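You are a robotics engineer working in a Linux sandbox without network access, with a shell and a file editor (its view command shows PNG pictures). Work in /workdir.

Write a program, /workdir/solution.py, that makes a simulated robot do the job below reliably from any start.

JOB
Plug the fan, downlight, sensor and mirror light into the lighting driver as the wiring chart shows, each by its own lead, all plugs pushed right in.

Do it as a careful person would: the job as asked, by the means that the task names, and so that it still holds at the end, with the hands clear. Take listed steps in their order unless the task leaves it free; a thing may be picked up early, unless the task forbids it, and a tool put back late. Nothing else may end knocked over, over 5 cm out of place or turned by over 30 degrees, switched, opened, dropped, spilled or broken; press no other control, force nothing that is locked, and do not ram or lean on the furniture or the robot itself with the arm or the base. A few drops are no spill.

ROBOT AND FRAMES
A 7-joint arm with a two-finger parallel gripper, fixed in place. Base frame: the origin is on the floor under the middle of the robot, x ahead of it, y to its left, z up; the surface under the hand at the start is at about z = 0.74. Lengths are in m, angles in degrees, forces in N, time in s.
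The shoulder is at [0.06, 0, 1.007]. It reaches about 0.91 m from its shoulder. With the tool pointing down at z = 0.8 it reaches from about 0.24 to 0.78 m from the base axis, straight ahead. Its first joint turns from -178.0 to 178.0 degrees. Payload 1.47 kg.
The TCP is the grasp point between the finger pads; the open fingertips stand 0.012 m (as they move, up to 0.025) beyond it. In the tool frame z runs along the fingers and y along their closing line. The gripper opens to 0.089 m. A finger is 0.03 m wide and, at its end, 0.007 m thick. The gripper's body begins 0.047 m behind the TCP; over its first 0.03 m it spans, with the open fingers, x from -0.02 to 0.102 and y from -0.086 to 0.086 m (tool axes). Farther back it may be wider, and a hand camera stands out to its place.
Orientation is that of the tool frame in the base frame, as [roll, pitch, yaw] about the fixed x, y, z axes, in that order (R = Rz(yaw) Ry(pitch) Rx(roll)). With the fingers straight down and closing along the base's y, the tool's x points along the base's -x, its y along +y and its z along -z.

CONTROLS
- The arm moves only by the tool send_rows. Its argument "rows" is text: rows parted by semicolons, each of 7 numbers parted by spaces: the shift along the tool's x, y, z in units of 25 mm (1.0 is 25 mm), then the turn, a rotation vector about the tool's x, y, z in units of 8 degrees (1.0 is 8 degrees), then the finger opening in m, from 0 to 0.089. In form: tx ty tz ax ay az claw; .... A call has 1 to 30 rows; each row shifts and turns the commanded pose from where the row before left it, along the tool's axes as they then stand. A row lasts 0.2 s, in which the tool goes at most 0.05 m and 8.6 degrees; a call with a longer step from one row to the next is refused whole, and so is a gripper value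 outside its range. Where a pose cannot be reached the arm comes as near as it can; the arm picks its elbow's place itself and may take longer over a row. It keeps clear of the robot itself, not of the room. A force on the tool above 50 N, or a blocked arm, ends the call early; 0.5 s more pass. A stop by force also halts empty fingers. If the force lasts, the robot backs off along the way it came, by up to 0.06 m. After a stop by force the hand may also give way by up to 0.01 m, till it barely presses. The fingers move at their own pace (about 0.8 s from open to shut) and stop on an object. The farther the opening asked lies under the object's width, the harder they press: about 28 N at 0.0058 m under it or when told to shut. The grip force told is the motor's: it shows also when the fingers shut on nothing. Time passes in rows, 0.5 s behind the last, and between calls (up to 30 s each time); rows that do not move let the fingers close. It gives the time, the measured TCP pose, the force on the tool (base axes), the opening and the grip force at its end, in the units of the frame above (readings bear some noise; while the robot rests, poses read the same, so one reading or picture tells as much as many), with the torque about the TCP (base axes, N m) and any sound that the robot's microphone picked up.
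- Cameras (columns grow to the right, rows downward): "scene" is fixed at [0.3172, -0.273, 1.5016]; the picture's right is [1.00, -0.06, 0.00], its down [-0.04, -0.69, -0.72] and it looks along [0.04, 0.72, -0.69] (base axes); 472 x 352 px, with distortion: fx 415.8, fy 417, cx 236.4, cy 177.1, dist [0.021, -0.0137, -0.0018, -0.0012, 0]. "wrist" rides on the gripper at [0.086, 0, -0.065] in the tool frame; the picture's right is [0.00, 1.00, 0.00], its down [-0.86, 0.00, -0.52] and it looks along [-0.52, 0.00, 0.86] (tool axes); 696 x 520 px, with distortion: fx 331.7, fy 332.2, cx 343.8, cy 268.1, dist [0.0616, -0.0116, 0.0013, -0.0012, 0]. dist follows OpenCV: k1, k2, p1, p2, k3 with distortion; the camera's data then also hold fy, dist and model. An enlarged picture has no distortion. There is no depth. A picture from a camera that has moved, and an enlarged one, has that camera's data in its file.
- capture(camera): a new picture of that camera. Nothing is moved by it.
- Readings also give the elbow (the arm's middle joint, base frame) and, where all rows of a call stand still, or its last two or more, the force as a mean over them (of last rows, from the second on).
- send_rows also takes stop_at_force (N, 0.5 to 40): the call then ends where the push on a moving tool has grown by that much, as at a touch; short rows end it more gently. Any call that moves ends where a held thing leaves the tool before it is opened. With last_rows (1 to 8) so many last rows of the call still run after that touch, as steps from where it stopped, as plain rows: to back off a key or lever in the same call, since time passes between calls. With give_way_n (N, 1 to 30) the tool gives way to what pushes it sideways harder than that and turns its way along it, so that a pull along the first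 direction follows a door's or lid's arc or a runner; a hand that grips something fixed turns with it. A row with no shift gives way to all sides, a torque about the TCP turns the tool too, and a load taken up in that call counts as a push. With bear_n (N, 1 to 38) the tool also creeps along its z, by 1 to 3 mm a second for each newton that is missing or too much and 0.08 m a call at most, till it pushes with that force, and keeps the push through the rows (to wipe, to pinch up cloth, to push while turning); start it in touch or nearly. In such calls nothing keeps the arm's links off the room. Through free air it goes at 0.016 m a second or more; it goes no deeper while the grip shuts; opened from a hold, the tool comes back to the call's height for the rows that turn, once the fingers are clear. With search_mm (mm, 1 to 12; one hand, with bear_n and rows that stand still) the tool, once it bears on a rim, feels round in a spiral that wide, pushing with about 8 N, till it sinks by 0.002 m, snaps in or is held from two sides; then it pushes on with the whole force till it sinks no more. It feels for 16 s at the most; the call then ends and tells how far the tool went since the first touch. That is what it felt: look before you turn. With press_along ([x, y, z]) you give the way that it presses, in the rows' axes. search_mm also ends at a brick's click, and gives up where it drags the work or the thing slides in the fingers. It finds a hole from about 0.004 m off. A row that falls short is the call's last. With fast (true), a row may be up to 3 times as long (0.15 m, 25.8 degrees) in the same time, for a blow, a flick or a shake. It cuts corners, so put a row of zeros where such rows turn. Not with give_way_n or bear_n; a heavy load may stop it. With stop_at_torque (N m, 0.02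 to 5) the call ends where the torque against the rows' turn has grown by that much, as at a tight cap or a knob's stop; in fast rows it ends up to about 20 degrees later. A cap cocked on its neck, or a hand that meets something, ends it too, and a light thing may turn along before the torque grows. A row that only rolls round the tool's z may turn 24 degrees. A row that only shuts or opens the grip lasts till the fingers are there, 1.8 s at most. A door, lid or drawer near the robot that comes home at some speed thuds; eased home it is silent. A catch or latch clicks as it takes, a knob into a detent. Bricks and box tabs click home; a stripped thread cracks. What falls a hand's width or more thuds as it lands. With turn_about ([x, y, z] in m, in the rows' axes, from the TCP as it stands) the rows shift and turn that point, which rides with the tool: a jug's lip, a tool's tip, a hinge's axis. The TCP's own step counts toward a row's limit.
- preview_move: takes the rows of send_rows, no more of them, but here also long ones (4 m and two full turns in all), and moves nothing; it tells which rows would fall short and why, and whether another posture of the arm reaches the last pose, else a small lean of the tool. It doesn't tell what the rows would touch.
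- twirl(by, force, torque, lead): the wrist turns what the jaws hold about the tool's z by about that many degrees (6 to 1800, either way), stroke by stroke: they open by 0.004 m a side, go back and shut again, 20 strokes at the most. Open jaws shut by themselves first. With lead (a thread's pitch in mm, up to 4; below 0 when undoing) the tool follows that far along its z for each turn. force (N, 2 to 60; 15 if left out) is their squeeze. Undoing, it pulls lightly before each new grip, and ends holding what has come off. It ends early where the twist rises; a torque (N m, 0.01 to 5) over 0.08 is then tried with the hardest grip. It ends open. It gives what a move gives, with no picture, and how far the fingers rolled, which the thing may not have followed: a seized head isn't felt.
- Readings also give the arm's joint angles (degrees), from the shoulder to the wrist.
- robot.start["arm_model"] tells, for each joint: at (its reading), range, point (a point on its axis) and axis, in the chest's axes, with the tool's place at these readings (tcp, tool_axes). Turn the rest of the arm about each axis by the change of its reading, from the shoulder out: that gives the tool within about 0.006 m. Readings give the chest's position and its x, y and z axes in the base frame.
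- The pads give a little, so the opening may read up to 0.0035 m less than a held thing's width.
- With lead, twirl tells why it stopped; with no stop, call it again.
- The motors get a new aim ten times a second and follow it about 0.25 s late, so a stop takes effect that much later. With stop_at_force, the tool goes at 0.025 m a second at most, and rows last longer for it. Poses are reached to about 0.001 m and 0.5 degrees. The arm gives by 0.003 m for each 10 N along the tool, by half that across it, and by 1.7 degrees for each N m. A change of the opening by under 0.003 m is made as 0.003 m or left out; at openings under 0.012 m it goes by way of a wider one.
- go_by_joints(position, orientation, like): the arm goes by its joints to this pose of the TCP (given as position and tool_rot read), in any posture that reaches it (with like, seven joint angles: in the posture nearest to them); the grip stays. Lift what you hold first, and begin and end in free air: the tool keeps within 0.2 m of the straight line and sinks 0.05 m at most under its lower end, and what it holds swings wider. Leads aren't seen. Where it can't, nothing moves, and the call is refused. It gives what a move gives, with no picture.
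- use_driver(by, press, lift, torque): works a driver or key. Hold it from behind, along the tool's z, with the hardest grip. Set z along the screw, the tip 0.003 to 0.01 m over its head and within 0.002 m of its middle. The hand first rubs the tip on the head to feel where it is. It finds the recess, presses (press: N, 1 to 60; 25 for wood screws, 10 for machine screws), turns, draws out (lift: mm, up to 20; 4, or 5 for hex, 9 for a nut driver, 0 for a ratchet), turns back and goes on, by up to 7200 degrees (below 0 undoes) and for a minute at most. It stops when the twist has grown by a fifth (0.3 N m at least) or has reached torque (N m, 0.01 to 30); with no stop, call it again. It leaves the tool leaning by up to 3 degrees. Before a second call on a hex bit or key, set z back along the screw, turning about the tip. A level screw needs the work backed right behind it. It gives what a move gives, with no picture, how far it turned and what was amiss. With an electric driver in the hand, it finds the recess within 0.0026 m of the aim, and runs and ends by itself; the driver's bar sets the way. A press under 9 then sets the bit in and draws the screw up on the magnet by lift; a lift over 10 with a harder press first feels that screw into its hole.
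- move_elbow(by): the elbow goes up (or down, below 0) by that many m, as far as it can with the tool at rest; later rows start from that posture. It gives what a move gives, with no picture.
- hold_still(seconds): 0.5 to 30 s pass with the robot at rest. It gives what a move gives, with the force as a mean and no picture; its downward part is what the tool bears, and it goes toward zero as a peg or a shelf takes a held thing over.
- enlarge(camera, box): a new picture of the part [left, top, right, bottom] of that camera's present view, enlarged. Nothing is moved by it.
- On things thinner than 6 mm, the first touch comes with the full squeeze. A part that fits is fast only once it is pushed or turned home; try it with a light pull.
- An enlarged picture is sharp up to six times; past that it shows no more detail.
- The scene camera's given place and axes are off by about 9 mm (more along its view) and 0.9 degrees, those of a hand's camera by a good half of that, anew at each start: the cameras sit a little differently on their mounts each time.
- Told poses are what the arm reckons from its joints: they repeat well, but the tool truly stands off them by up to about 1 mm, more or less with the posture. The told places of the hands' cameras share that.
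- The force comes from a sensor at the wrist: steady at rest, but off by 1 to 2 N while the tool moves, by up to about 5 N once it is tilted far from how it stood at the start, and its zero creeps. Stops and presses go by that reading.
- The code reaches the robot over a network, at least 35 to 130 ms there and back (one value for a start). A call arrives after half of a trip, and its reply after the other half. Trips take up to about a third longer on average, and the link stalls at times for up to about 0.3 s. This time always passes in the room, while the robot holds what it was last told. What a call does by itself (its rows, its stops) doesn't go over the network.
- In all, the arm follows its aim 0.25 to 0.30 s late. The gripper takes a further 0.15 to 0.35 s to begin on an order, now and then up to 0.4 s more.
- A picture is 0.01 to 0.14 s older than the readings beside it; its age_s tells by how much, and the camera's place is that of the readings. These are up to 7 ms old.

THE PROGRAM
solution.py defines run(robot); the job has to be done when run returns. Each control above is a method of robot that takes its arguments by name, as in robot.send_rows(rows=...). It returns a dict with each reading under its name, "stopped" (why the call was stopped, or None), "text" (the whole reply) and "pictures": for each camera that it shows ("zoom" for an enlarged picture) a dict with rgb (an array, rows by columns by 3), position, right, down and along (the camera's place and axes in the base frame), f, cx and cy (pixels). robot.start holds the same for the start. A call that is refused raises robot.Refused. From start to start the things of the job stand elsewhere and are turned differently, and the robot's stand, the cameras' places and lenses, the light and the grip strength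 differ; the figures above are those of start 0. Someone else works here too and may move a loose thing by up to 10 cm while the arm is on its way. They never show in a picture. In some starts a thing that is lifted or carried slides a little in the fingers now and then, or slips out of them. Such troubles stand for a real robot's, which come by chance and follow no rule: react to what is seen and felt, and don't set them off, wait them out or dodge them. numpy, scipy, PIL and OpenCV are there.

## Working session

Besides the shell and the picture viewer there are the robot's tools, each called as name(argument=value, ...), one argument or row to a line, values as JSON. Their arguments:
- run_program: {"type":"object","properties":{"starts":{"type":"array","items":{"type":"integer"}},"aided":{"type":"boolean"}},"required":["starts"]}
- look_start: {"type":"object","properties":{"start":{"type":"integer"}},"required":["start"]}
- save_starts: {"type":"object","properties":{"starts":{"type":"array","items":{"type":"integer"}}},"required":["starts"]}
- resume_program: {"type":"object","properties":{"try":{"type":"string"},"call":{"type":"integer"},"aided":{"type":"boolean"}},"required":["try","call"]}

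Start 0 reads:
time_s: 0.0
position: [0.197, 0.3844, 1.0045]
tool_rot: [-180.0, 0.0, 180.0]
contact_force: [0.0, 0.0, 0.0]
wrist_torque: [0.0, 0.0, 0.0]
grip_width: 0.0888
grasp_force: 0.0
joint angles: [71.1, -13.0, -0.7, 124.5, -0.2, 68.6, -109.5]
elbow: [0.056, -0.0139, 1.304]
chest position: [0.0, 0.0, 1.0072]
chest axes: [[1.0, 0.0004, 0.0], [-0.0004, 1.0, 0.0], [0.0, 0.0, 1.0]]
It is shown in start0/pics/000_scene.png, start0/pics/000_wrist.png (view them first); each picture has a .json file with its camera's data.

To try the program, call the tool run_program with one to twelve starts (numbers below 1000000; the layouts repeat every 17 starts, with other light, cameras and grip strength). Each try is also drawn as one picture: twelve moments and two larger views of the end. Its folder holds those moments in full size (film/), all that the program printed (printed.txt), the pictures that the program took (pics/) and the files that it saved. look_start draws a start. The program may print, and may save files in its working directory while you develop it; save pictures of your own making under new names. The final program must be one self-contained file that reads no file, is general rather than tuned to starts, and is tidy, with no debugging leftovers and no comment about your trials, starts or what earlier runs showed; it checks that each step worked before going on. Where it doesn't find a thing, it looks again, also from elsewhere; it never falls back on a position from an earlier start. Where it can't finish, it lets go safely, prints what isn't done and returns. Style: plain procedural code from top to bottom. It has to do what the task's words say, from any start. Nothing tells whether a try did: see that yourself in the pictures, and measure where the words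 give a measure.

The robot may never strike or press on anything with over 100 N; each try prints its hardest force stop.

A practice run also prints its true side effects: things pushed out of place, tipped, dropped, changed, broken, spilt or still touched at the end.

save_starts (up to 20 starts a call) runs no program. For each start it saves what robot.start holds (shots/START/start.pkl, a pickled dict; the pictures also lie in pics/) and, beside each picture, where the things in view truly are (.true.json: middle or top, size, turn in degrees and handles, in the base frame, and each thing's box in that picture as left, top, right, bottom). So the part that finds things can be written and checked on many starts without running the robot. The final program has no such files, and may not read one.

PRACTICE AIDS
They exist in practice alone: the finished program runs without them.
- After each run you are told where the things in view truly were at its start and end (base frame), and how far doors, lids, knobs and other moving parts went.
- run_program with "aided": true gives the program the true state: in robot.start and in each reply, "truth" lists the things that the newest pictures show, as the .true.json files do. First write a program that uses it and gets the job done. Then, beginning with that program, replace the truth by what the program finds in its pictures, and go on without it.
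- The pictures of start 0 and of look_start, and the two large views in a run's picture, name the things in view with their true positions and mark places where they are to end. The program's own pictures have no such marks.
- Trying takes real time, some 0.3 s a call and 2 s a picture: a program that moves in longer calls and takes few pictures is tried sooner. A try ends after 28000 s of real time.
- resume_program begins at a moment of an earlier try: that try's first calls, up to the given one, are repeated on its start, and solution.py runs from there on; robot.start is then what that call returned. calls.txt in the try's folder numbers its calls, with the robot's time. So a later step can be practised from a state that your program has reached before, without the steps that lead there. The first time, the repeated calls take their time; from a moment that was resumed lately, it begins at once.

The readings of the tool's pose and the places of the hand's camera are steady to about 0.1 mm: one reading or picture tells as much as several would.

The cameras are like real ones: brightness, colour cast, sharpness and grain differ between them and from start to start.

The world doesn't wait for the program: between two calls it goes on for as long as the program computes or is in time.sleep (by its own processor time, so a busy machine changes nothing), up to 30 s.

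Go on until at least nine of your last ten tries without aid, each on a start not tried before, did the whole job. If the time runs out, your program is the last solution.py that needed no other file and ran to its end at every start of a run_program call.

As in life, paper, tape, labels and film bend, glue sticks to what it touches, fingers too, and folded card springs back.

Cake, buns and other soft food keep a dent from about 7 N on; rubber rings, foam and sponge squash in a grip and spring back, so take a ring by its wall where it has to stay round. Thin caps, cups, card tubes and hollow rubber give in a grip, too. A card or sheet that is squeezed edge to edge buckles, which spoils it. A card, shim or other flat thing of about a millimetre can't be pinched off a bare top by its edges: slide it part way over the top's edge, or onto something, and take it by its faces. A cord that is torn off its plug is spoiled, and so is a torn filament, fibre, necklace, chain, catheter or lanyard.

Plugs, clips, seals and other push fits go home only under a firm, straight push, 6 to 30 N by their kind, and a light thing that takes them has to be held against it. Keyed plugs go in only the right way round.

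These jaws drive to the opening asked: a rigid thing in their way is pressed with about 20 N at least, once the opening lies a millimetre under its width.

```bash
cd /workdir; ls -laR . | head -50; cat start0/pics/*.json; nproc; free -g; python3 -c "import sys, cv2, scipy, numpy; print(sys.version, cv2.__version__, scipy.__version__, numpy.__version__)"; pip list 2>/dev/null
```

```text
.:
total 16
drwxr-xr-x  4 agent agent 4096 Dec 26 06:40 .
drwxr-xr-x 22 root  root  4096 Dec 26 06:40 ..
drwxr-xr-x  2 agent agent 4096 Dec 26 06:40 pics
drwxr-xr-x  3 agent agent 4096 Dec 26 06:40 start0

./pics:
total 8
drwxr-xr-x 2 agent agent 4096 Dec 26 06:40 .
drwxr-xr-x 4 agent agent 4096 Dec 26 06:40 ..

./start0:
total 12
drwxr-xr-x 3 agent agent 4096 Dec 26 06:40 .
drwxr-xr-x 4 agent agent 4096 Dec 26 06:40 ..
drwxr-xr-x 2 agent agent 4096 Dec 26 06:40 pics

./start0/pics:
total 776
drwxr-xr-x 2 agent agent   4096 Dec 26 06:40 .
drwxr-xr-x 3 agent agent   4096 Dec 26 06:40 ..
-rw-r--r-- 1 agent agent    276 Jan  1  1970 000_scene.json
-rw-r--r-- 1 agent agent 275632 Jan  1  1970 000_scene.png
-rw-r--r-- 1 agent agent    273 Jan  1  1970 000_wrist.json
-rw-r--r-- 1 agent agent 497791 Jan  1  1970 000_wrist.png
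{"position": [0.3172, -0.273, 1.5016], "right": [0.9984, -0.0568, 0.0], "down": [-0.0394, -0.6929, -0.7199], "along": [0.0409, 0.7188, -0.694], "f": 415.8, "cx": 236.4, "cy": 177.1, "fy": 417.0, "dist": [0.021, -0.0137, -0.0018, -0.0012, 0], "model": "radial", "age_s": 0.125}{"position": [0.1105, 0.3844, 1.0693], "right": [-0.0011, 1.0, 0.0016], "down": [0.8562, 0.0002, 0.5166], "along": [0.5166, 0.002, -0.8562], "f": 331.7, "cx": 343.8, "cy": 268.1, "fy": 332.2, "dist": [0.0616, -0.0116, 0.0013, -0.0012, 0], "model": "radial", "age_s": 0.024}2
               total        used        free      shared  buff/cache   available
Mem:               3           0           3           0           0           3
Swap:              0           0           0
3.13.15 (main, Aug  5 2026, 12:25:43) [GCC 15.3.0] 4.12.0 1.16.1 2.3.5
```

View /workdir/start0/pics/000_scene.png

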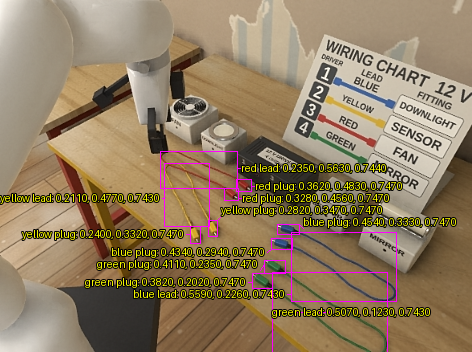

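View /workdir/start0/pics/000_wrist.png

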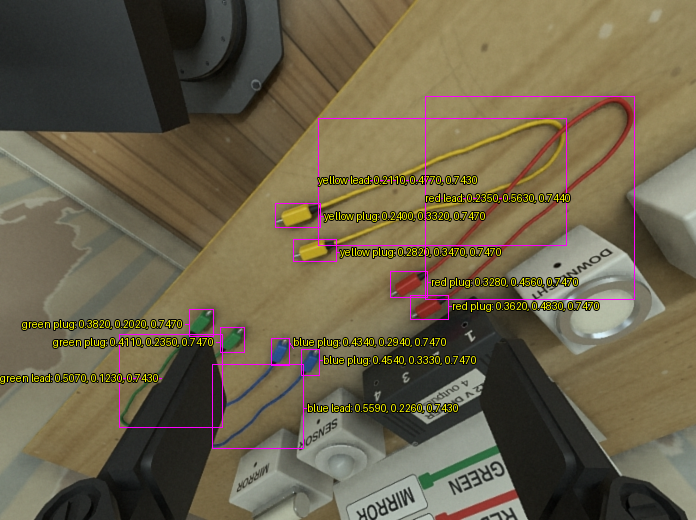

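save_starts(
  starts=[0,1,2,3,4,5,6,7,8,9,10,11,12,13,14,15,16],
)

```text
shots/0: start.pkl, pics/000_scene.true.json, pics/000_wrist.true.json
shots/1: start.pkl, pics/000_scene.true.json, pics/000_wrist.true.json
shots/2: start.pkl, pics/000_scene.true.json, pics/000_wrist.true.json
shots/3: start.pkl, pics/000_scene.true.json, pics/000_wrist.true.json
shots/4: start.pkl, pics/000_scene.true.json, pics/000_wrist.true.json
shots/5: start.pkl, pics/000_scene.true.json, pics/000_wrist.true.json
shots/6: start.pkl, pics/000_scene.true.json, pics/000_wrist.true.json
shots/7: start.pkl, pics/000_scene.true.json, pics/000_wrist.true.json
shots/8: start.pkl, pics/000_scene.true.json, pics/000_wrist.true.json
shots/9: start.pkl, pics/000_scene.true.json, pics/000_wrist.true.json
shots/10: start.pkl, pics/000_scene.true.json, pics/000_wrist.true.json
shots/11: start.pkl, pics/000_scene.true.json, pics/000_wrist.true.json
shots/12: start.pkl, pics/000_scene.true.json, pics/000_wrist.true.json
shots/13: start.pkl, pics/000_scene.true.json, pics/000_wrist.true.json
shots/14: start.pkl, pics/000_scene.true.json, pics/000_wrist.true.json
shots/15: start.pkl, pics/000_scene.true.json, pics/000_wrist.true.json
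shots/16: start.pkl, pics/000_scene.true.json, pics/000_wrist.true.json
```

look_start(
  start=1,
)

```text
time_s: 0.0
position: [0.3292, 0.3791, 1.0303]
tool_rot: [180.0, 0.0, -179.9]
contact_force: [0.0, 0.0, 0.0]
wrist_torque: [0.0, 0.0, 0.0]
grip_width: 0.0889
grasp_force: 0.1
joint angles: [53.6, -2.7, 0.9, 109.5, 0.1, 73.2, -125.6]
elbow: [0.0821, 0.032, 1.3019]
chest position: [0.0001, 0.0001, 1.0072]
chest axes: [[1.0, 0.0004, 0.0], [-0.0004, 1.0, 0.0], [0.0, 0.0, 1.0]]
pictures: runs/002_start1/pics/000_scene.png, runs/002_start1/pics/000_wrist.png
```

```bash
cd /workdir; ls shots/0 shots/0/pics; cat shots/0/pics/000_scene.true.json; echo; python3 -c "
import pickle
s=pickle.load(open('shots/0/start.pkl','rb'))
for k,v in s.items():
    if k=='pictures':
        for c,p in v.items():
            print(c,{a:(b if a!='rgb' else b.shape) for a,b in p.items()})
    else: print(k,v)
"
mkdir -p view; python3 -c "
import cv2, numpy as np
for nm,rng in (('a',range(0,6)),('b',range(6,12)),('c',range(12,17))):
    ims=[cv2.resize(cv2.imread(f'shots/{i}/pics/000_scene.png'),None,fx=1.4,fy=1.4,interpolation=cv2.INTER_CUBIC) for i in rng]
    while len(ims)<6: ims.append(ims[0]*0)
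    cv2.imwrite(f'view/scenes_{nm}.png',np.vstack([np.hstack(ims[:3]),np.hstack(ims[3:])]))
"
```

```text
shots/0:
pics
start.pkl

shots/0/pics:
000_scene.json
000_scene.png
000_scene.true.json
000_wrist.json
000_wrist.png
000_wrist.true.json
{"time_s": 0.0, "things": [{"name": "blue lead", "centre": [0.559, 0.226, 0.743], "corners": [[0.648, 0.165, 0.742], [0.474, 0.323, 0.747], [0.455, 0.284, 0.747], [0.627, 0.145, 0.742]], "top_z": 0.747, "box": [291, 232, 396, 301]}, {"name": "blue plug", "centre": [0.434, 0.294, 0.747], "size": [0.014, 0.014, 0.05], "yaw": 177.0, "tilt": 90, "foot_top_z": [0.74, 0.754], "box": [271, 238, 292, 249]}, {"name": "blue plug", "centre": [0.454, 0.333, 0.747], "size": [0.014, 0.014, 0.05], "yaw": 139.0, "tilt": 90, "foot_top_z": [0.74, 0.754], "box": [277, 224, 299, 234]}, {"name": "yellow lead", "centre": [0.211, 0.477, 0.743], "corners": [[0.186, 0.581, 0.742], [0.157, 0.571, 0.742], [0.232, 0.354, 0.747], [0.274, 0.369, 0.747]], "top_z": 0.747, "box": [164, 163, 209, 226]}, {"name": "yellow plug", "centre": [0.24, 0.332, 0.747], "size": [0.014, 0.014, 0.05], "yaw": 179.0, "tilt": 90, "foot_top_z": [0.74, 0.754], "box": [190, 226, 200, 243]}, {"name": "yellow plug", "centre": [0.282, 0.347, 0.747], "size": [0.014, 0.014, 0.05], "yaw": 30.0, "tilt": 90, "foot_top_z": [0.74, 0.754], "box": [208, 220, 217, 236]}, {"name": "red lead", "centre": [0.235, 0.563, 0.744], "corners": [[0.348, 0.501, 0.747], [0.16, 0.636, 0.742], [0.14, 0.611, 0.743], [0.314, 0.474, 0.747]], "top_z": 0.747, "box": [160, 151, 237, 188]}, {"name": "red plug", "centre": [0.328, 0.456, 0.747], "size": [0.014, 0.014, 0.05], "yaw": -19.0, "tilt": 90, "foot_top_z": [0.74, 0.754], "box": [224, 188, 238, 200]}, {"name": "red plug", "centre": [0.362, 0.483, 0.747], "size":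 [0.014, 0.014, 0.05], "yaw": 146.0, "tilt": 90, "foot_top_z": [0.74, 0.754], "box": [236, 179, 251, 191]}, {"name": "green lead", "centre": [0.507, 0.123, 0.743], "corners": [[0.598, 0.071, 0.742], [0.429, 0.22, 0.747], [0.4, 0.187, 0.747], [0.575, 0.04, 0.742]], "top_z": 0.747, "box": [272, 272, 387, 354]}, {"name": "green plug", "centre": [0.382, 0.202, 0.747], "size": [0.014, 0.014, 0.05], "yaw": -71.0, "tilt": 90, "foot_top_z": [0.74, 0.754], "box": [252, 273, 272, 288]}, {"name": "green plug", "centre": [0.411, 0.235, 0.747], "size": [0.014, 0.014, 0.05], "yaw": -122.0, "tilt": 90, "foot_top_z": [0.74, 0.754], "box": [264, 260, 285, 273]}]}
stopped None
text time_s: 0.0
position: [0.197, 0.3844, 1.0045]
tool_rot: [-180.0, 0.0, 180.0]
contact_force: [0.0, 0.0, 0.0]
wrist_torque: [0.0, 0.0, 0.0]
grip_width: 0.0888
grasp_force: 0.0
joint angles: [71.1, -13.0, -0.7, 124.5, -0.2, 68.6, -109.5]
elbow: [0.056, -0.0139, 1.304]
chest position: [0.0, 0.0, 1.0072]
chest axes: [[1.0, 0.0004, 0.0], [-0.0004, 1.0, 0.0], [0.0, 0.0, 1.0]]
time_s 0.0
position [0.197, 0.3844, 1.0045]
tool_rot [-180.0, 0.0, 180.0]
contact_force [0.0, 0.0, 0.0]
wrist_torque [0.0, 0.0, 0.0]
grip_width 0.0888
grasp_force 0.0
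joint angles [71.1, -13.0, -0.7, 124.5, -0.2, 68.6, -109.5]
elbow [0.056, -0.0139, 1.304]
chest position [0.0, 0.0, 1.0072]
chest axes [[1.0, 0.0004, 0.0], [-0.0004, 1.0, 0.0], [0.0, 0.0, 1.0]]
scene {'position': array([ 0.3172, -0.273 ,  1.5016]), 'right': array([ 0.9984, -0.0568,  0.    ]), 'down': array([-0.0394, -0.6929, -0.7199]), 'along': array([ 0.0409,  0.7188, -0.694 ]), 'f': 415.8, 'cx': 236.4, 'cy': 177.1, 'fy': 417.0, 'dist': array([ 0.021 , -0.0137, -0.0018, -0.0012,  0.    ]), 'model': 'radial', 'age_s': 0.125, 'rgb': (352, 472, 3)}
wrist {'position': array([0.1105, 0.3844, 1.0693]), 'right': array([-0.0011,  1.    ,  0.0016]), 'down': array([8.562e-01, 2.000e-04, 5.166e-01]), 'along': array([ 0.5166,  0.002 , -0.8562]), 'f': 331.7, 'cx': 343.8, 'cy': 268.1, 'fy': 332.2, 'dist': array([ 0.0616, -0.0116,  0.0013, -0.0012,  0.    ]), 'model': 'radial', 'age_s': 0.024, 'rgb': (520, 696, 3)}
arm_model {'at': [71.1, -13.04, -0.68, 124.49, -0.17, 68.55, -109.53], 'range': [[-175.0, 175.0], [-116.0, 118.0], [-175.0, 175.0], [-3.0, 181.0], [-175.0, 175.0], [-95.0, 178.0], [-175.0, 175.0]], 'point': [[0.06, 0.0, 0.0], [0.06, 0.0, 0.0], [0.0386, -0.0626, 0.2854], [0.0557, -0.0144, 0.2973], [0.1719, 0.3127, 0.2442], [0.1719, 0.3127, 0.2442], [0.1972, 0.3844, 0.1472]], 'axis': [[0.0, 0.0, 1.0], [-0.9461, 0.324, 0.0], [-0.0731, -0.2135, 0.9742], [-0.9422, 0.3349, 0.0027], [0.3108, 0.8773, -0.3656], [-0.9426, 0.3339, -0.0001], [0.0001, -0.0001, -1.0]], 'slides': [False, False, False, False, False, False, False], 'tcp': [0.1973, 0.3844, -0.0026], 'tool_axes': [[-1.0, -0.0004, -0.0001], [-0.0004, 1.0, -0.0001], [0.0001, -0.0001, -1.0]]}
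```

View /workdir/view/scenes_a.png

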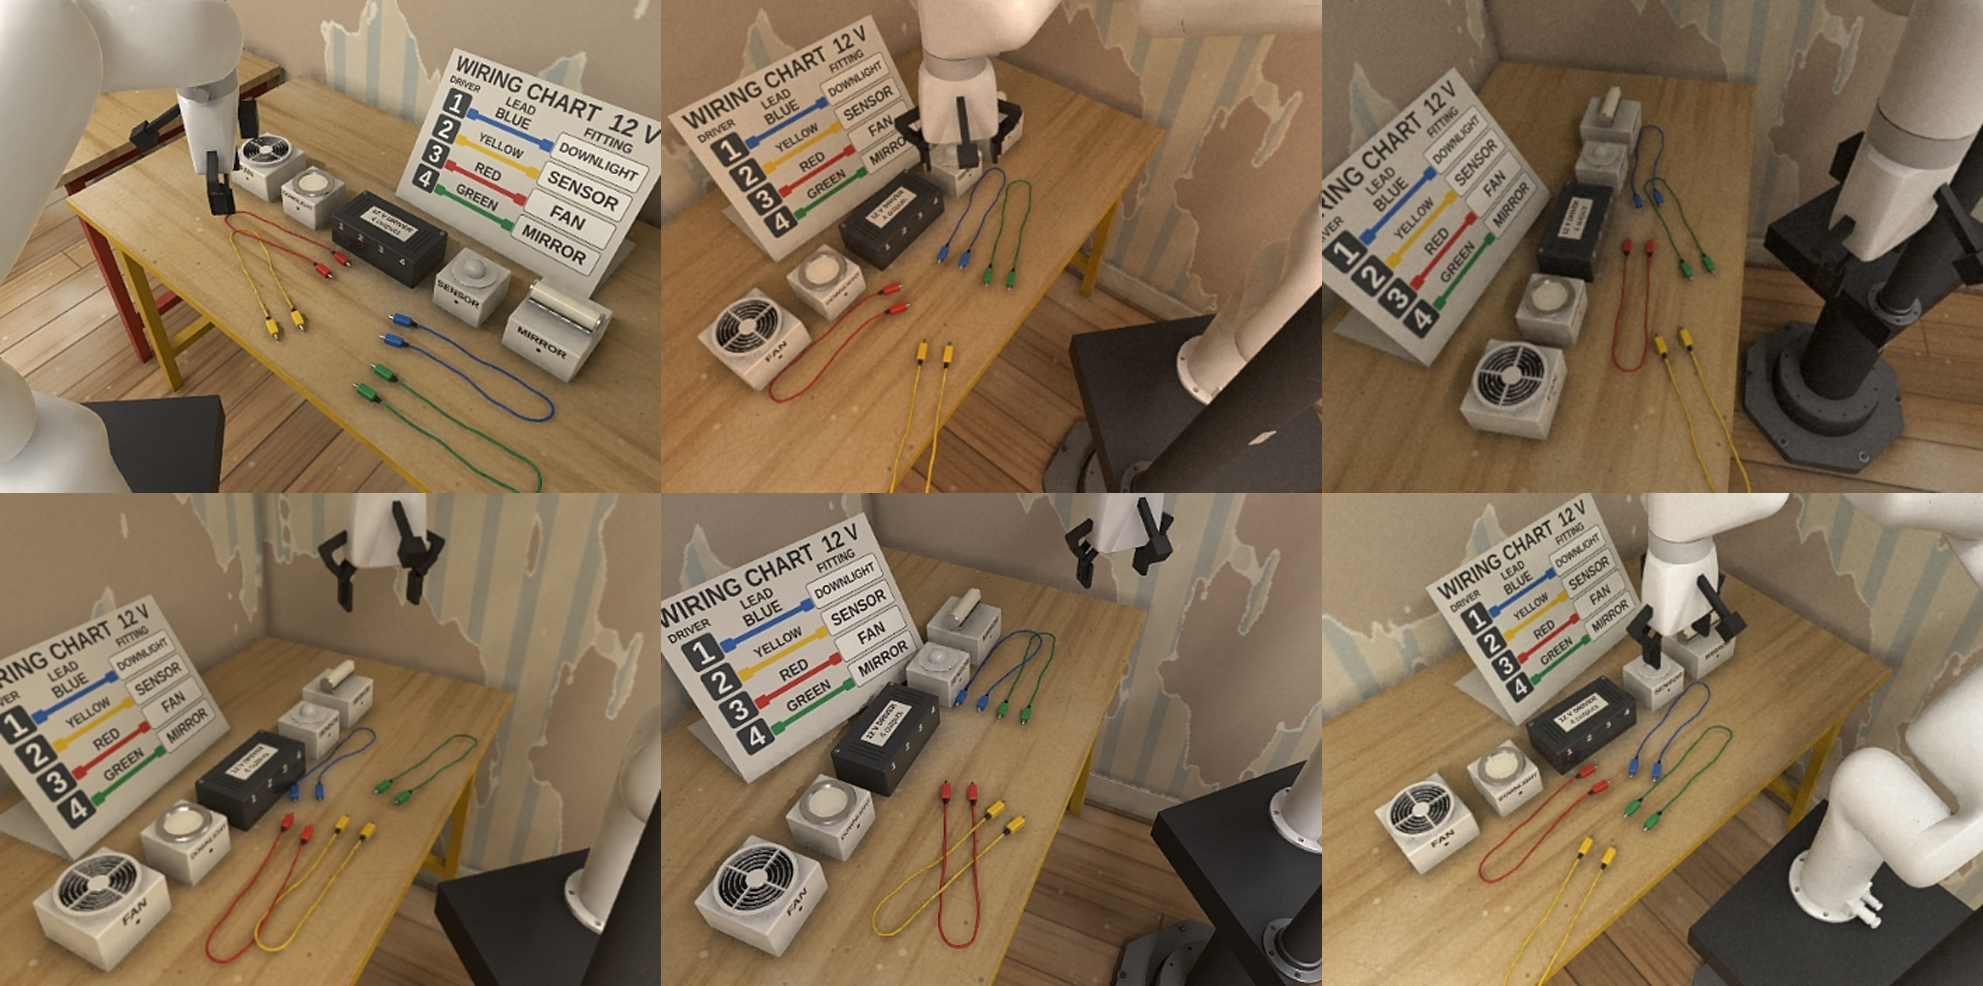

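View /workdir/view/scenes_b.png

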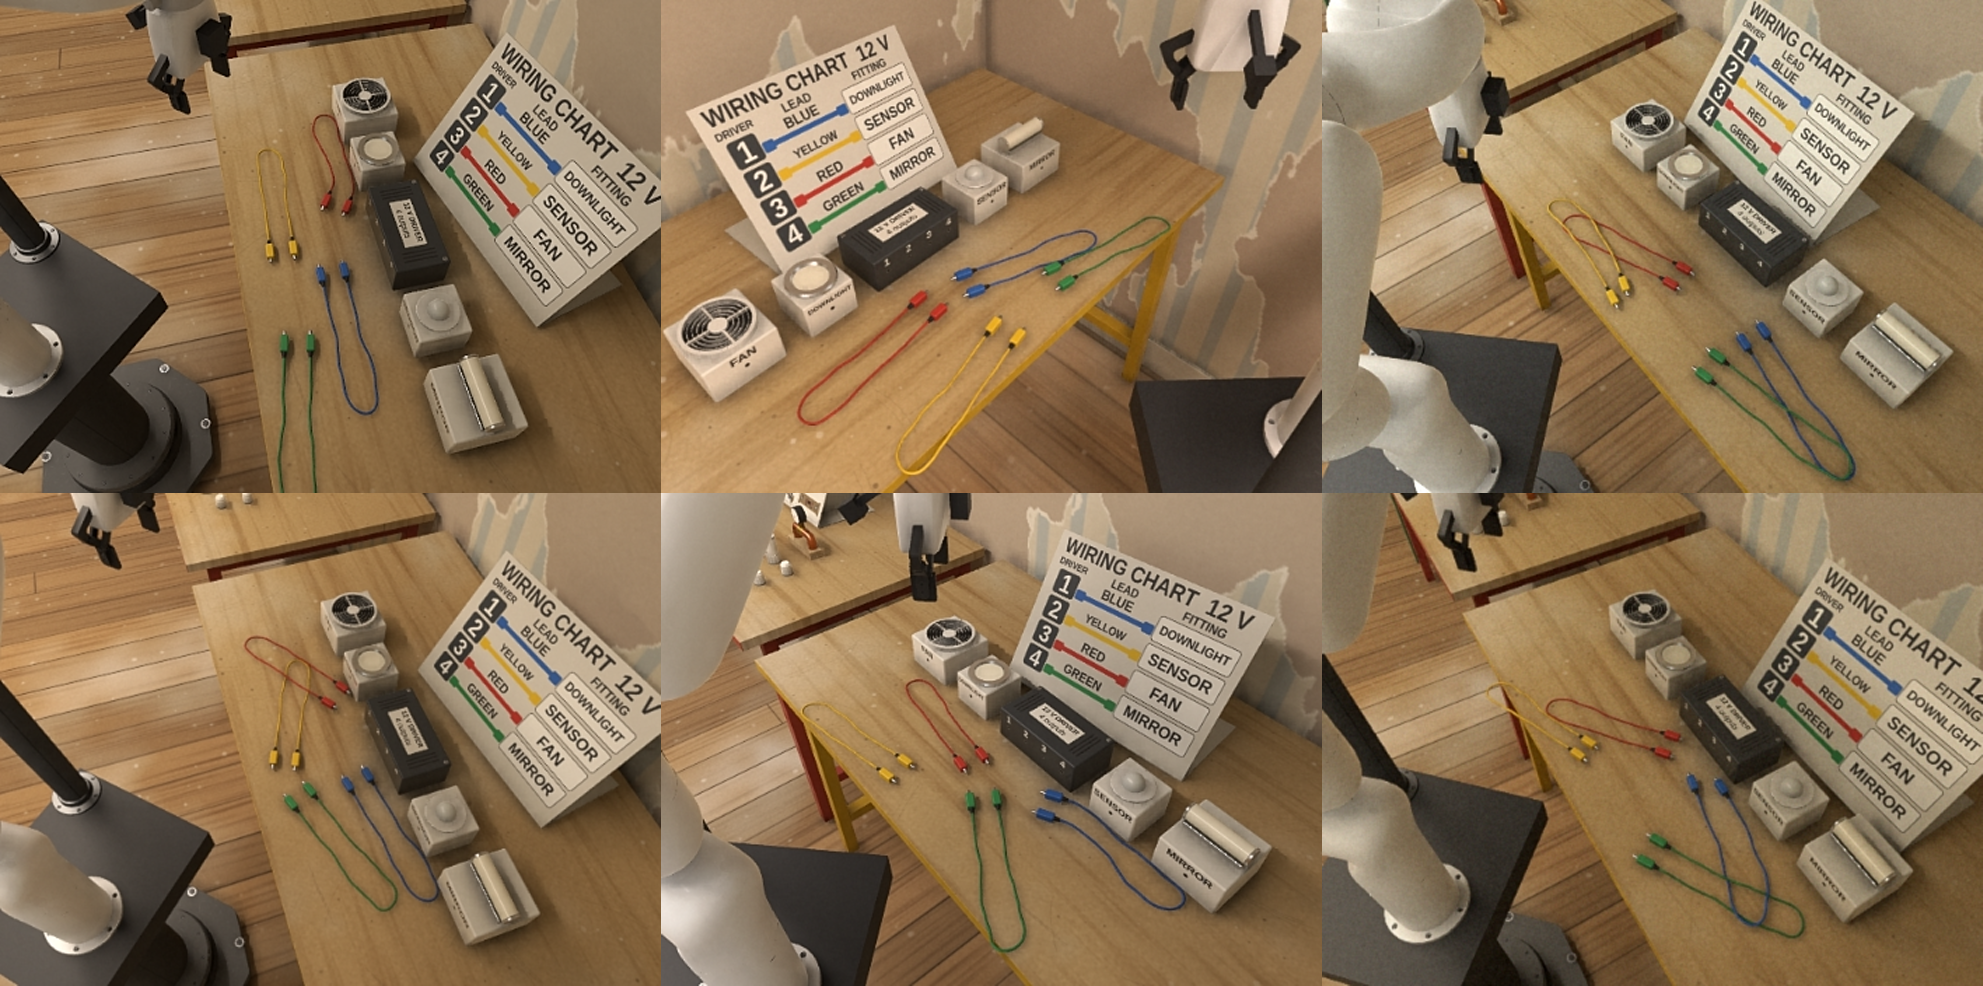

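View /workdir/view/scenes_c.png

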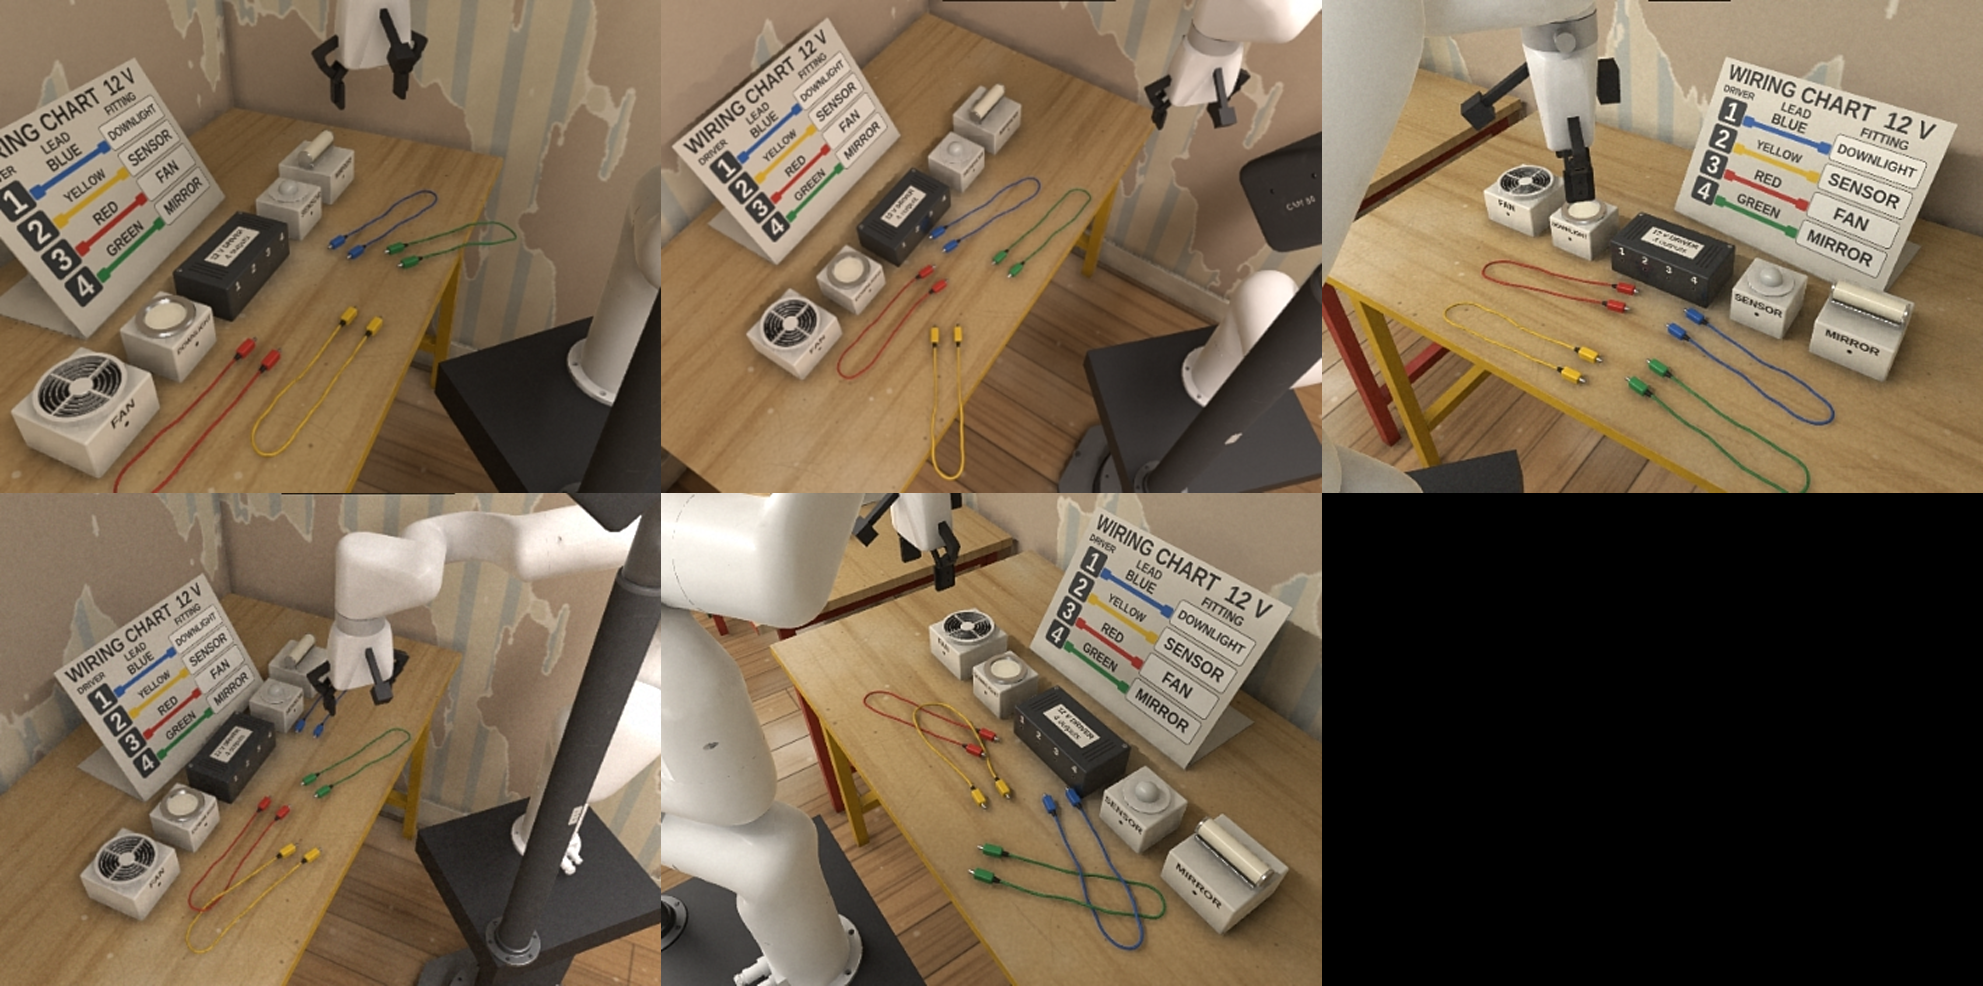

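```bash
cd /workdir; python3 -c "
import cv2, numpy as np
for nm,rng in (('a',range(0,6)),('b',range(6,12)),('c',range(12,17))):
    ims=[cv2.imread(f'shots/{i}/pics/000_wrist.png') for i in rng]
    while len(ims)<6: ims.append(ims[0]*0)
    cv2.imwrite(f'view/wrist_{nm}.png',np.vstack([np.hstack(ims[:3]),np.hstack(ims[3:])]))
import json,pickle
for i in range(17):
    s=pickle.load(open(f'shots/{i}/start.pkl','rb'))
    t={}
    for c in ('scene','wrist'):
        for th in json.load(open(f'shots/{i}/pics/000_{c}.true.json'))['things']:
            t[(th['name'],tuple(th['centre']))]=th
    print(i,s['position'],s['tool_rot'],s['joint angles'], s['chest position'], s['arm_model']['point'][0])
    print('   ',' '.join(f'{k[0][:-5]}{k[1]}' for k in t if 'plug' in k[0]), set(k[0] for k in t if 'plug' not in k[0] and 'lead' not in k[0]))
"
```

```text
0 [0.197, 0.3844, 1.0045] [-180.0, 0.0, 180.0] [71.1, -13.0, -0.7, 124.5, -0.2, 68.6, -109.5] [0.0, 0.0, 1.0072] [0.06, 0.0, 0.0]
    blue(0.434, 0.294, 0.747) blue(0.454, 0.333, 0.747) yellow(0.24, 0.332, 0.747) yellow(0.282, 0.347, 0.747) red(0.328, 0.456, 0.747) red(0.362, 0.483, 0.747) green(0.382, 0.202, 0.747) green(0.411, 0.235, 0.747) set()
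1 [0.3292, 0.3791, 1.0303] [180.0, 0.0, -179.9] [53.6, -2.7, 0.9, 109.5, 0.1, 73.2, -125.6] [0.0001, 0.0001, 1.0072] [0.06, 0.0, 0.0]
    blue(0.347, 0.382, 0.747) blue(0.369, 0.42, 0.747) yellow(0.157, 0.434, 0.747) yellow(0.169, 0.476, 0.747) red(0.261, 0.512, 0.747) red(0.303, 0.522, 0.747) green(0.289, 0.302, 0.747) green(0.305, 0.343, 0.747) {'wiring chart'}
2 [-0.1322, 0.4436, 1.0896] [180.0, 0.0, -179.9] [113.5, 1.1, -0.1, 95.5, 0.0, 83.3, -66.6] [-0.0001, 0.0, 1.0072] [0.06, 0.0, 0.0]
    blue(0.349, 0.351, 0.747) blue(0.364, 0.392, 0.747) yellow(0.05, 0.509, 0.747) yellow(0.064, 0.551, 0.747) red(0.248, 0.442, 0.747) red(0.275, 0.476, 0.747) green(0.152, 0.378, 0.747) green(0.165, 0.42, 0.747) set()
3 [0.3577, 0.2526, 1.1065] [180.0, 0.0, -180.0] [42.9, -16.6, -2.1, 111.1, -0.6, 85.5, -139.1] [0.0001, 0.0, 1.0072] [0.06, 0.0, 0.0]
    blue(0.41, 0.327, 0.747) blue(0.42, 0.37, 0.747) yellow(0.29, 0.281, 0.747) yellow(0.318, 0.315, 0.747) red(0.31, 0.376, 0.747) red(0.347, 0.4, 0.747) green(0.354, 0.193, 0.747) green(0.392, 0.215, 0.747) set()
4 [0.4141, 0.2079, 1.031] [180.0, 0.0, -179.9] [54.2, -14.3, -21.3, 120.3, -5.4, 73.1, -145.0] [-0.0001, -0.0, 1.0071] [0.06, 0.0, 0.0]
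    blue(0.496, 0.387, 0.747) blue(0.525, 0.419, 0.747) yellow(0.22, 0.441, 0.747) yellow(0.258, 0.459, 0.747) red(0.302, 0.48, 0.747) red(0.32, 0.52, 0.747) green(0.437, 0.325, 0.747) green(0.465, 0.359, 0.747) set()
5 [0.3905, 0.0304, 1.0629] [-180.0, 0.0, 179.9] [74.2, -48.9, -45.0, 125.7, -32.3, 92.8, -140.9] [-0.0002, 0.0002, 1.0069] [0.06, 0.0, 0.0]
    blue(0.411, 0.051, 0.747) blue(0.447, 0.075, 0.747) yellow(0.338, 0.229, 0.747) yellow(0.379, 0.245, 0.747) red(0.456, 0.151, 0.747) red(0.499, 0.146, 0.747) green(0.338, 0.13, 0.747) green(0.382, 0.136, 0.747) set()
6 [0.1452, 0.4437, 1.033] [-179.9, -0.1, -180.0] [76.5, -5.1, 2.5, 111.7, 0.3, 73.5, -101.1] [-0.0, 0.0002, 1.007] [0.06, 0.0, 0.0]
    blue(0.391, 0.396, 0.747) blue(0.422, 0.426, 0.747) yellow(0.283, 0.388, 0.747) yellow(0.316, 0.417, 0.747) red(0.309, 0.544, 0.747) red(0.352, 0.553, 0.747) green(0.41, 0.251, 0.747) green(0.447, 0.275, 0.747) set()
7 [0.3709, 0.1254, 1.0819] [180.0, 0.0, -179.9] [70.2, -35.9, -34.2, 123.4, -19.3, 87.6, -137.9] [0.0001, 0.0, 1.0069] [0.06, 0.0, 0.0]
    blue(0.342, 0.446, 0.747) blue(0.38, 0.467, 0.747) yellow(0.242, 0.383, 0.747) yellow(0.266, 0.42, 0.747) red(0.297, 0.507, 0.747) red(0.325, 0.541, 0.747) green(0.355, 0.294, 0.747) green(0.39, 0.314, 0.747) set()
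8 [0.0666, 0.3532, 1.0519] [-180.0, 0.0, -180.0] [88.5, -24.5, 0.3, 126.7, 0.1, 77.8, -91.3] [0.0002, 0.0, 1.0069] [0.06, 0.0, 0.0]
    blue(0.479, 0.253, 0.747) blue(0.512, 0.279, 0.747) yellow(0.243, 0.314, 0.747) yellow(0.259, 0.344, 0.747) red(0.343, 0.356, 0.747) red(0.364, 0.392, 0.747) green(0.416, 0.185, 0.747) green(0.436, 0.222, 0.747) set()
9 [-0.0641, 0.4702, 1.1116] [-179.9, 0.0, -179.9] [103.8, 2.4, 0.9, 90.3, 0.0, 87.4, -75.3] [0.0, 0.0, 1.0071] [0.06, 0.0, 0.0]
    blue(0.35, 0.415, 0.747) blue(0.375, 0.45, 0.747) yellow(0.194, 0.402, 0.747) yellow(0.235, 0.417, 0.747) red(0.23, 0.571, 0.747) red(0.238, 0.621, 0.747) green(0.271, 0.332, 0.747) green(0.29, 0.371, 0.747) set()
10 [0.2214, 0.4311, 1.1075] [180.0, 0.0, 180.0] [67.9, -3.1, 1.6, 97.3, 0.0, 85.7, -110.6] [0.0, 0.0, 1.007] [0.06, 0.0, 0.0]
    blue(0.405, 0.314, 0.747) blue(0.417, 0.356, 0.747) yellow(0.125, 0.373, 0.747) yellow(0.151, 0.409, 0.747) red(0.249, 0.412, 0.747) red(0.285, 0.437, 0.747) green(0.278, 0.33, 0.747) green(0.321, 0.34, 0.747) set()
11 [0.0094, 0.4655, 1.0594] [180.0, 0.0, 180.0] [95.8, -2.2, 0.3, 104.2, 0.1, 78.0, -83.9] [0.0002, 0.0001, 1.0069] [0.06, 0.0, 0.0]
    blue(0.408, 0.315, 0.747) blue(0.46, 0.32, 0.747) yellow(0.191, 0.322, 0.747) yellow(0.201, 0.355, 0.747) red(0.341, 0.366, 0.747) red(0.348, 0.41, 0.747) green(0.368, 0.149, 0.747) green(0.378, 0.19, 0.747) set()
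12 [0.4383, 0.2095, 1.0297] [-180.0, 0.0, 180.0] [49.8, -9.5, -19.4, 116.3, -3.3, 72.7, -148.3] [-0.0001, 0.0001, 1.007] [0.06, 0.0, 0.0]
    blue(0.438, 0.227, 0.747) blue(0.477, 0.247, 0.747) yellow(0.257, 0.273, 0.747) yellow(0.292, 0.3, 0.747) red(0.247, 0.435, 0.747) red(0.282, 0.462, 0.747) green(0.378, 0.153, 0.747) green(0.422, 0.159, 0.747) set()
13 [0.3909, 0.0246, 1.0938] [180.0, 0.0, -179.9] [74.5, -47.6, -43.5, 120.3, -30.8, 97.0, -142.4] [-0.0, 0.0001, 1.0071] [0.06, 0.0, 0.0]
    blue(0.445, 0.425, 0.747) blue(0.485, 0.445, 0.747) yellow(0.243, 0.448, 0.747) yellow(0.25, 0.491, 0.747) red(0.355, 0.465, 0.747) red(0.394, 0.485, 0.747) green(0.361, 0.306, 0.747) green(0.397, 0.332, 0.747) set()
14 [0.284, 0.3347, 1.0802] [-180.0, 0.1, -180.0] [55.4, -14.7, 0.7, 113.7, 0.1, 81.0, -123.9] [0.0001, 0.0001, 1.007] [0.06, 0.0, 0.0]
    blue(0.42, 0.363, 0.747) blue(0.457, 0.388, 0.747) yellow(0.249, 0.316, 0.747) yellow(0.279, 0.349, 0.747) red(0.338, 0.441, 0.747) red(0.362, 0.478, 0.747) green(0.339, 0.274, 0.747) green(0.375, 0.299, 0.747) set()
15 [0.248, 0.3158, 1.0278] [180.0, 0.0, -179.9] [58.8, -21.6, 0.3, 128.2, 0.1, 73.3, -121.0] [-0.0001, -0.0001, 1.007] [0.06, 0.0, 0.0]
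    blue(0.489, 0.305, 0.747) blue(0.519, 0.338, 0.747) yellow(0.172, 0.428, 0.747) yellow(0.197, 0.467, 0.747) red(0.289, 0.448, 0.747) red(0.322, 0.476, 0.747) green(0.314, 0.356, 0.747) green(0.356, 0.371, 0.747) set()
16 [0.4428, 0.2993, 1.0485] [-180.0, 0.0, 179.9] [35.7, 1.2, 2.3, 102.2, 0.0, 76.6, -141.8] [0.0001, 0.0, 1.007] [0.06, 0.0, 0.0]
    blue(0.473, 0.015, 0.747) blue(0.514, 0.003, 0.747) yellow(0.388, 0.093, 0.747) yellow(0.431, 0.086, 0.747) red(0.441, 0.184, 0.747) red(0.481, 0.202, 0.747) green(0.312, -0.032, 0.747) green(0.348, -0.004, 0.747) {'wiring chart'}
```

View /workdir/view/wrist_a.png

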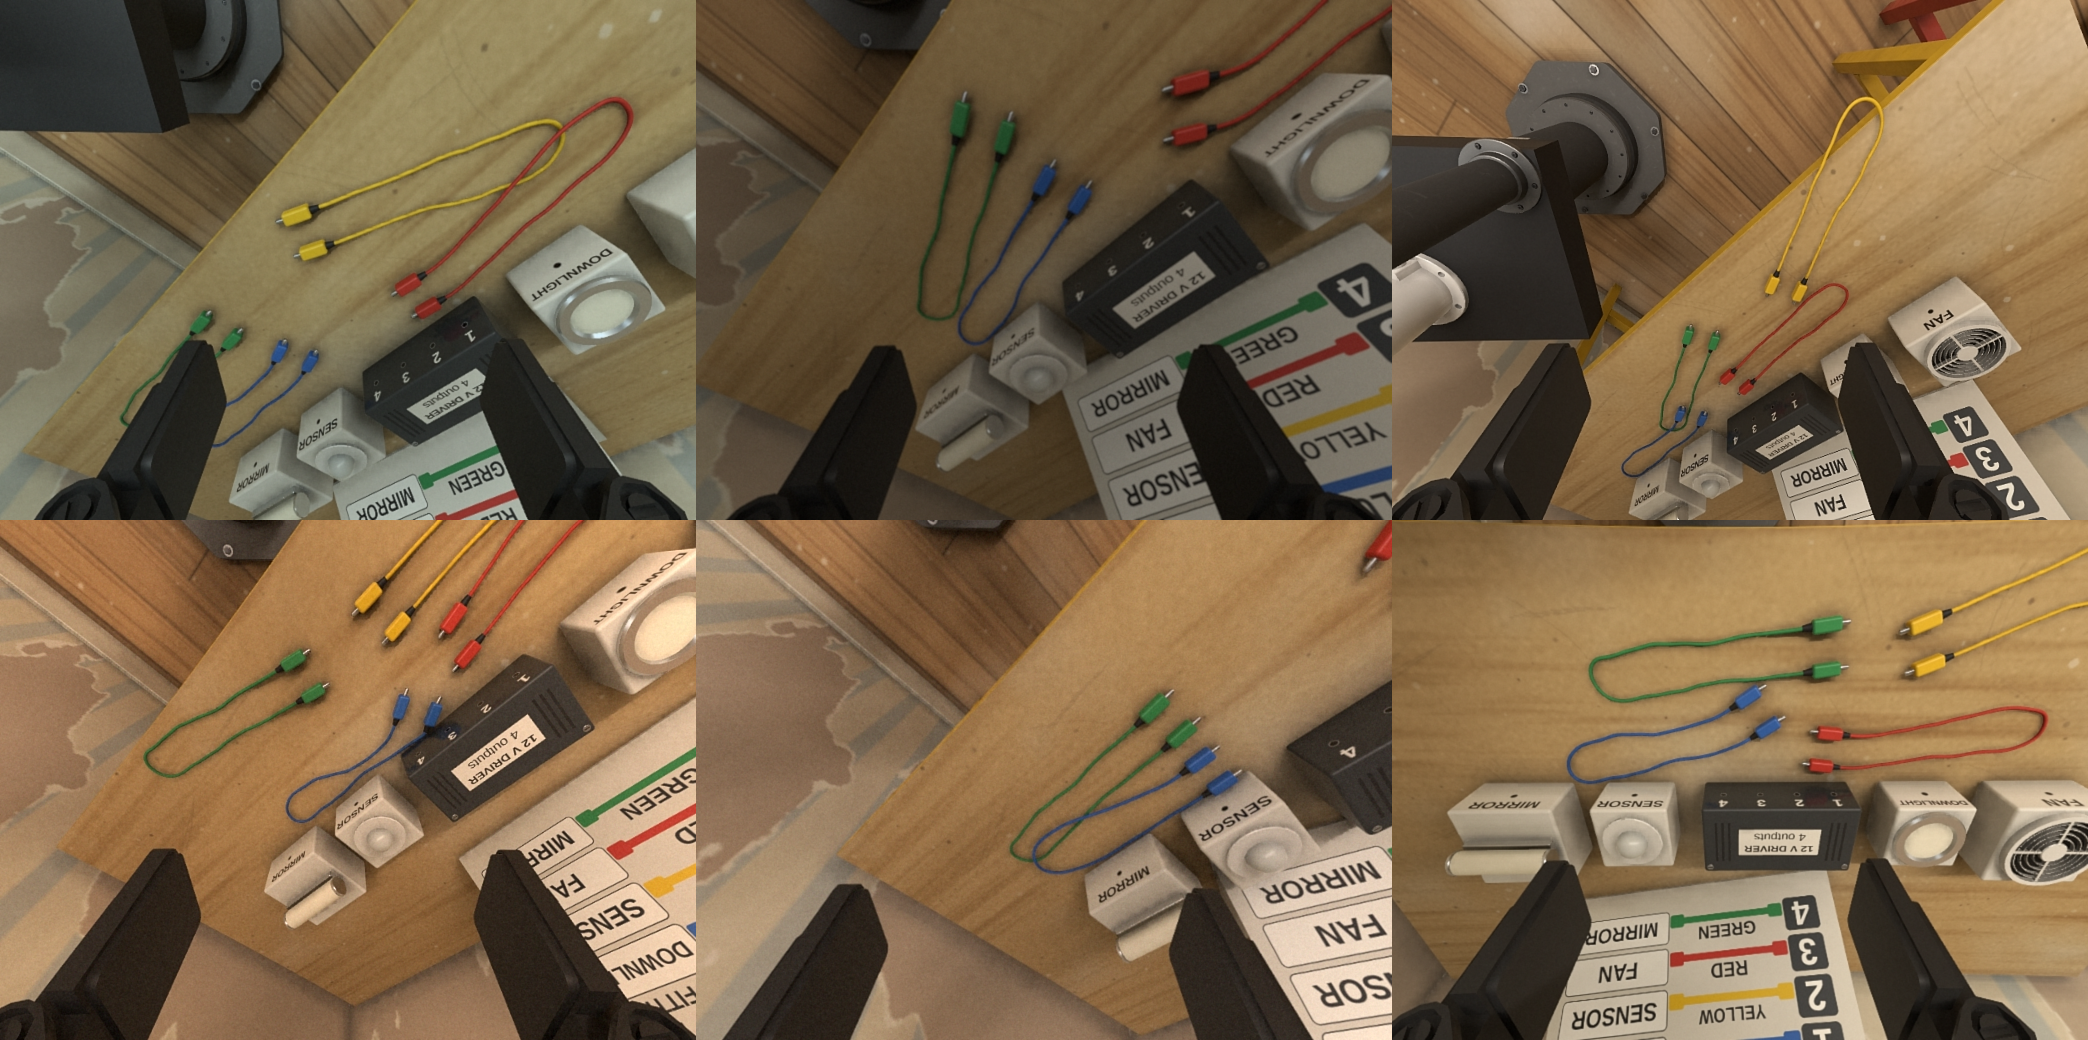

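```bash
mkdir -p /workdir/dev; cd /workdir; cat > dev/geo.py <<'EOF'
import numpy as np, cv2, pickle, json
def cam_axes(p): return np.array([p['right'],p['down'],p['along']],float)
def project(p,P):
    P=np.asarray(P,float); q=(P-np.asarray(p['position']))@cam_axes(p).T
    x=q[...,0]/q[...,2]; y=q[...,1]/q[...,2]
    d=p.get('dist')
    if d is not None:
        k1,k2,p1,p2,k3=d; r2=x*x+y*y; g=1+r2*(k1+r2*(k2+r2*k3))
        x,y=x*g+2*p1*x*y+p2*(r2+2*x*x), y*g+p1*(r2+2*y*y)+2*p2*x*y
    return np.stack([p['f']*x+p['cx'],p.get('fy',p['f'])*y+p['cy']],-1)
def rays(p,uv):
    uv=np.asarray(uv,float)
    x0=(uv[...,0]-p['cx'])/p['f']; y0=(uv[...,1]-p['cy'])/p.get('fy',p['f'])
    x,y=x0,y0; d=p.get('dist')
    if d is not None:
        k1,k2,p1,p2,k3=d
        for _ in range(8):
            r2=x*x+y*y; g=1+r2*(k1+r2*(k2+r2*k3))
            x,y=(x0-2*p1*x*y-p2*(r2+2*x*x))/g,(y0-p1*(r2+2*y*y)-2*p2*x*y)/g
    v=np.stack([x,y,np.ones_like(x)],-1)@cam_axes(p)
    return v/np.linalg.norm(v,axis=-1,keepdims=True)
def on_z(p,uv,z):
    r=rays(p,uv); c=np.asarray(p['position']); return c+r*((z-c[2])/r[...,2])[...,None]
def warp(p,o,a,b,w,h):
    i,j=np.meshgrid(np.arange(w),np.arange(h))
    P=np.asarray(o)+i[...,None]*np.asarray(a)+j[...,None]*np.asarray(b)
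    uv=project(p,P).astype(np.float32)
    q=(P-np.asarray(p['position']))@cam_axes(p).T
    bad=(q[...,2]<=0)|((q[...,0]**2+q[...,1]**2)>2.2*q[...,2]**2)
    uv[bad]=-10
    return cv2.remap(p['rgb'],uv[...,0],uv[...,1],cv2.INTER_LINEAR)
def save(n,rgb): cv2.imwrite(n,np.ascontiguousarray(rgb[...,::-1]))
def tile(ims,n):
    ims=list(ims); h=max(i.shape[0] for i in ims); w=max(i.shape[1] for i in ims)
    ims=[np.pad(i,((0,h-i.shape[0]),(0,w-i.shape[1]),(0,0))) for i in ims]
    while len(ims)%n: ims.append(ims[0]*0)
    return np.vstack([np.hstack(ims[k:k+n]) for k in range(0,len(ims),n)])
EOF
python3 -c "
import sys; sys.path.insert(0,'dev')
from geo import *
ims=[]
for i in range(17):
    s=pickle.load(open(f'shots/{i}/start.pkl','rb'))
    im=warp(s['pictures']['scene'],[0.85,0.9,0.74],[0,-0.003,0],[-0.003,0,0],400,330).copy()
    for x in np.arange(-0.1,0.85,0.1):
        for y in np.arange(-0.3,0.9,0.1):
            cv2.circle(im,(int((0.9-y)/0.003),int((0.85-x)/0.003)),1,(255,0,255),-1)
    cv2.circle(im,(300,int(0.79/0.003)),4,(0,255,255),-1)
    cv2.putText(im,str(i),(5,20),0,0.7,(255,255,255),2)
    ims.append(im)
save('view/top.png',tile(ims,5))
"
```

```text
(no output)
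```

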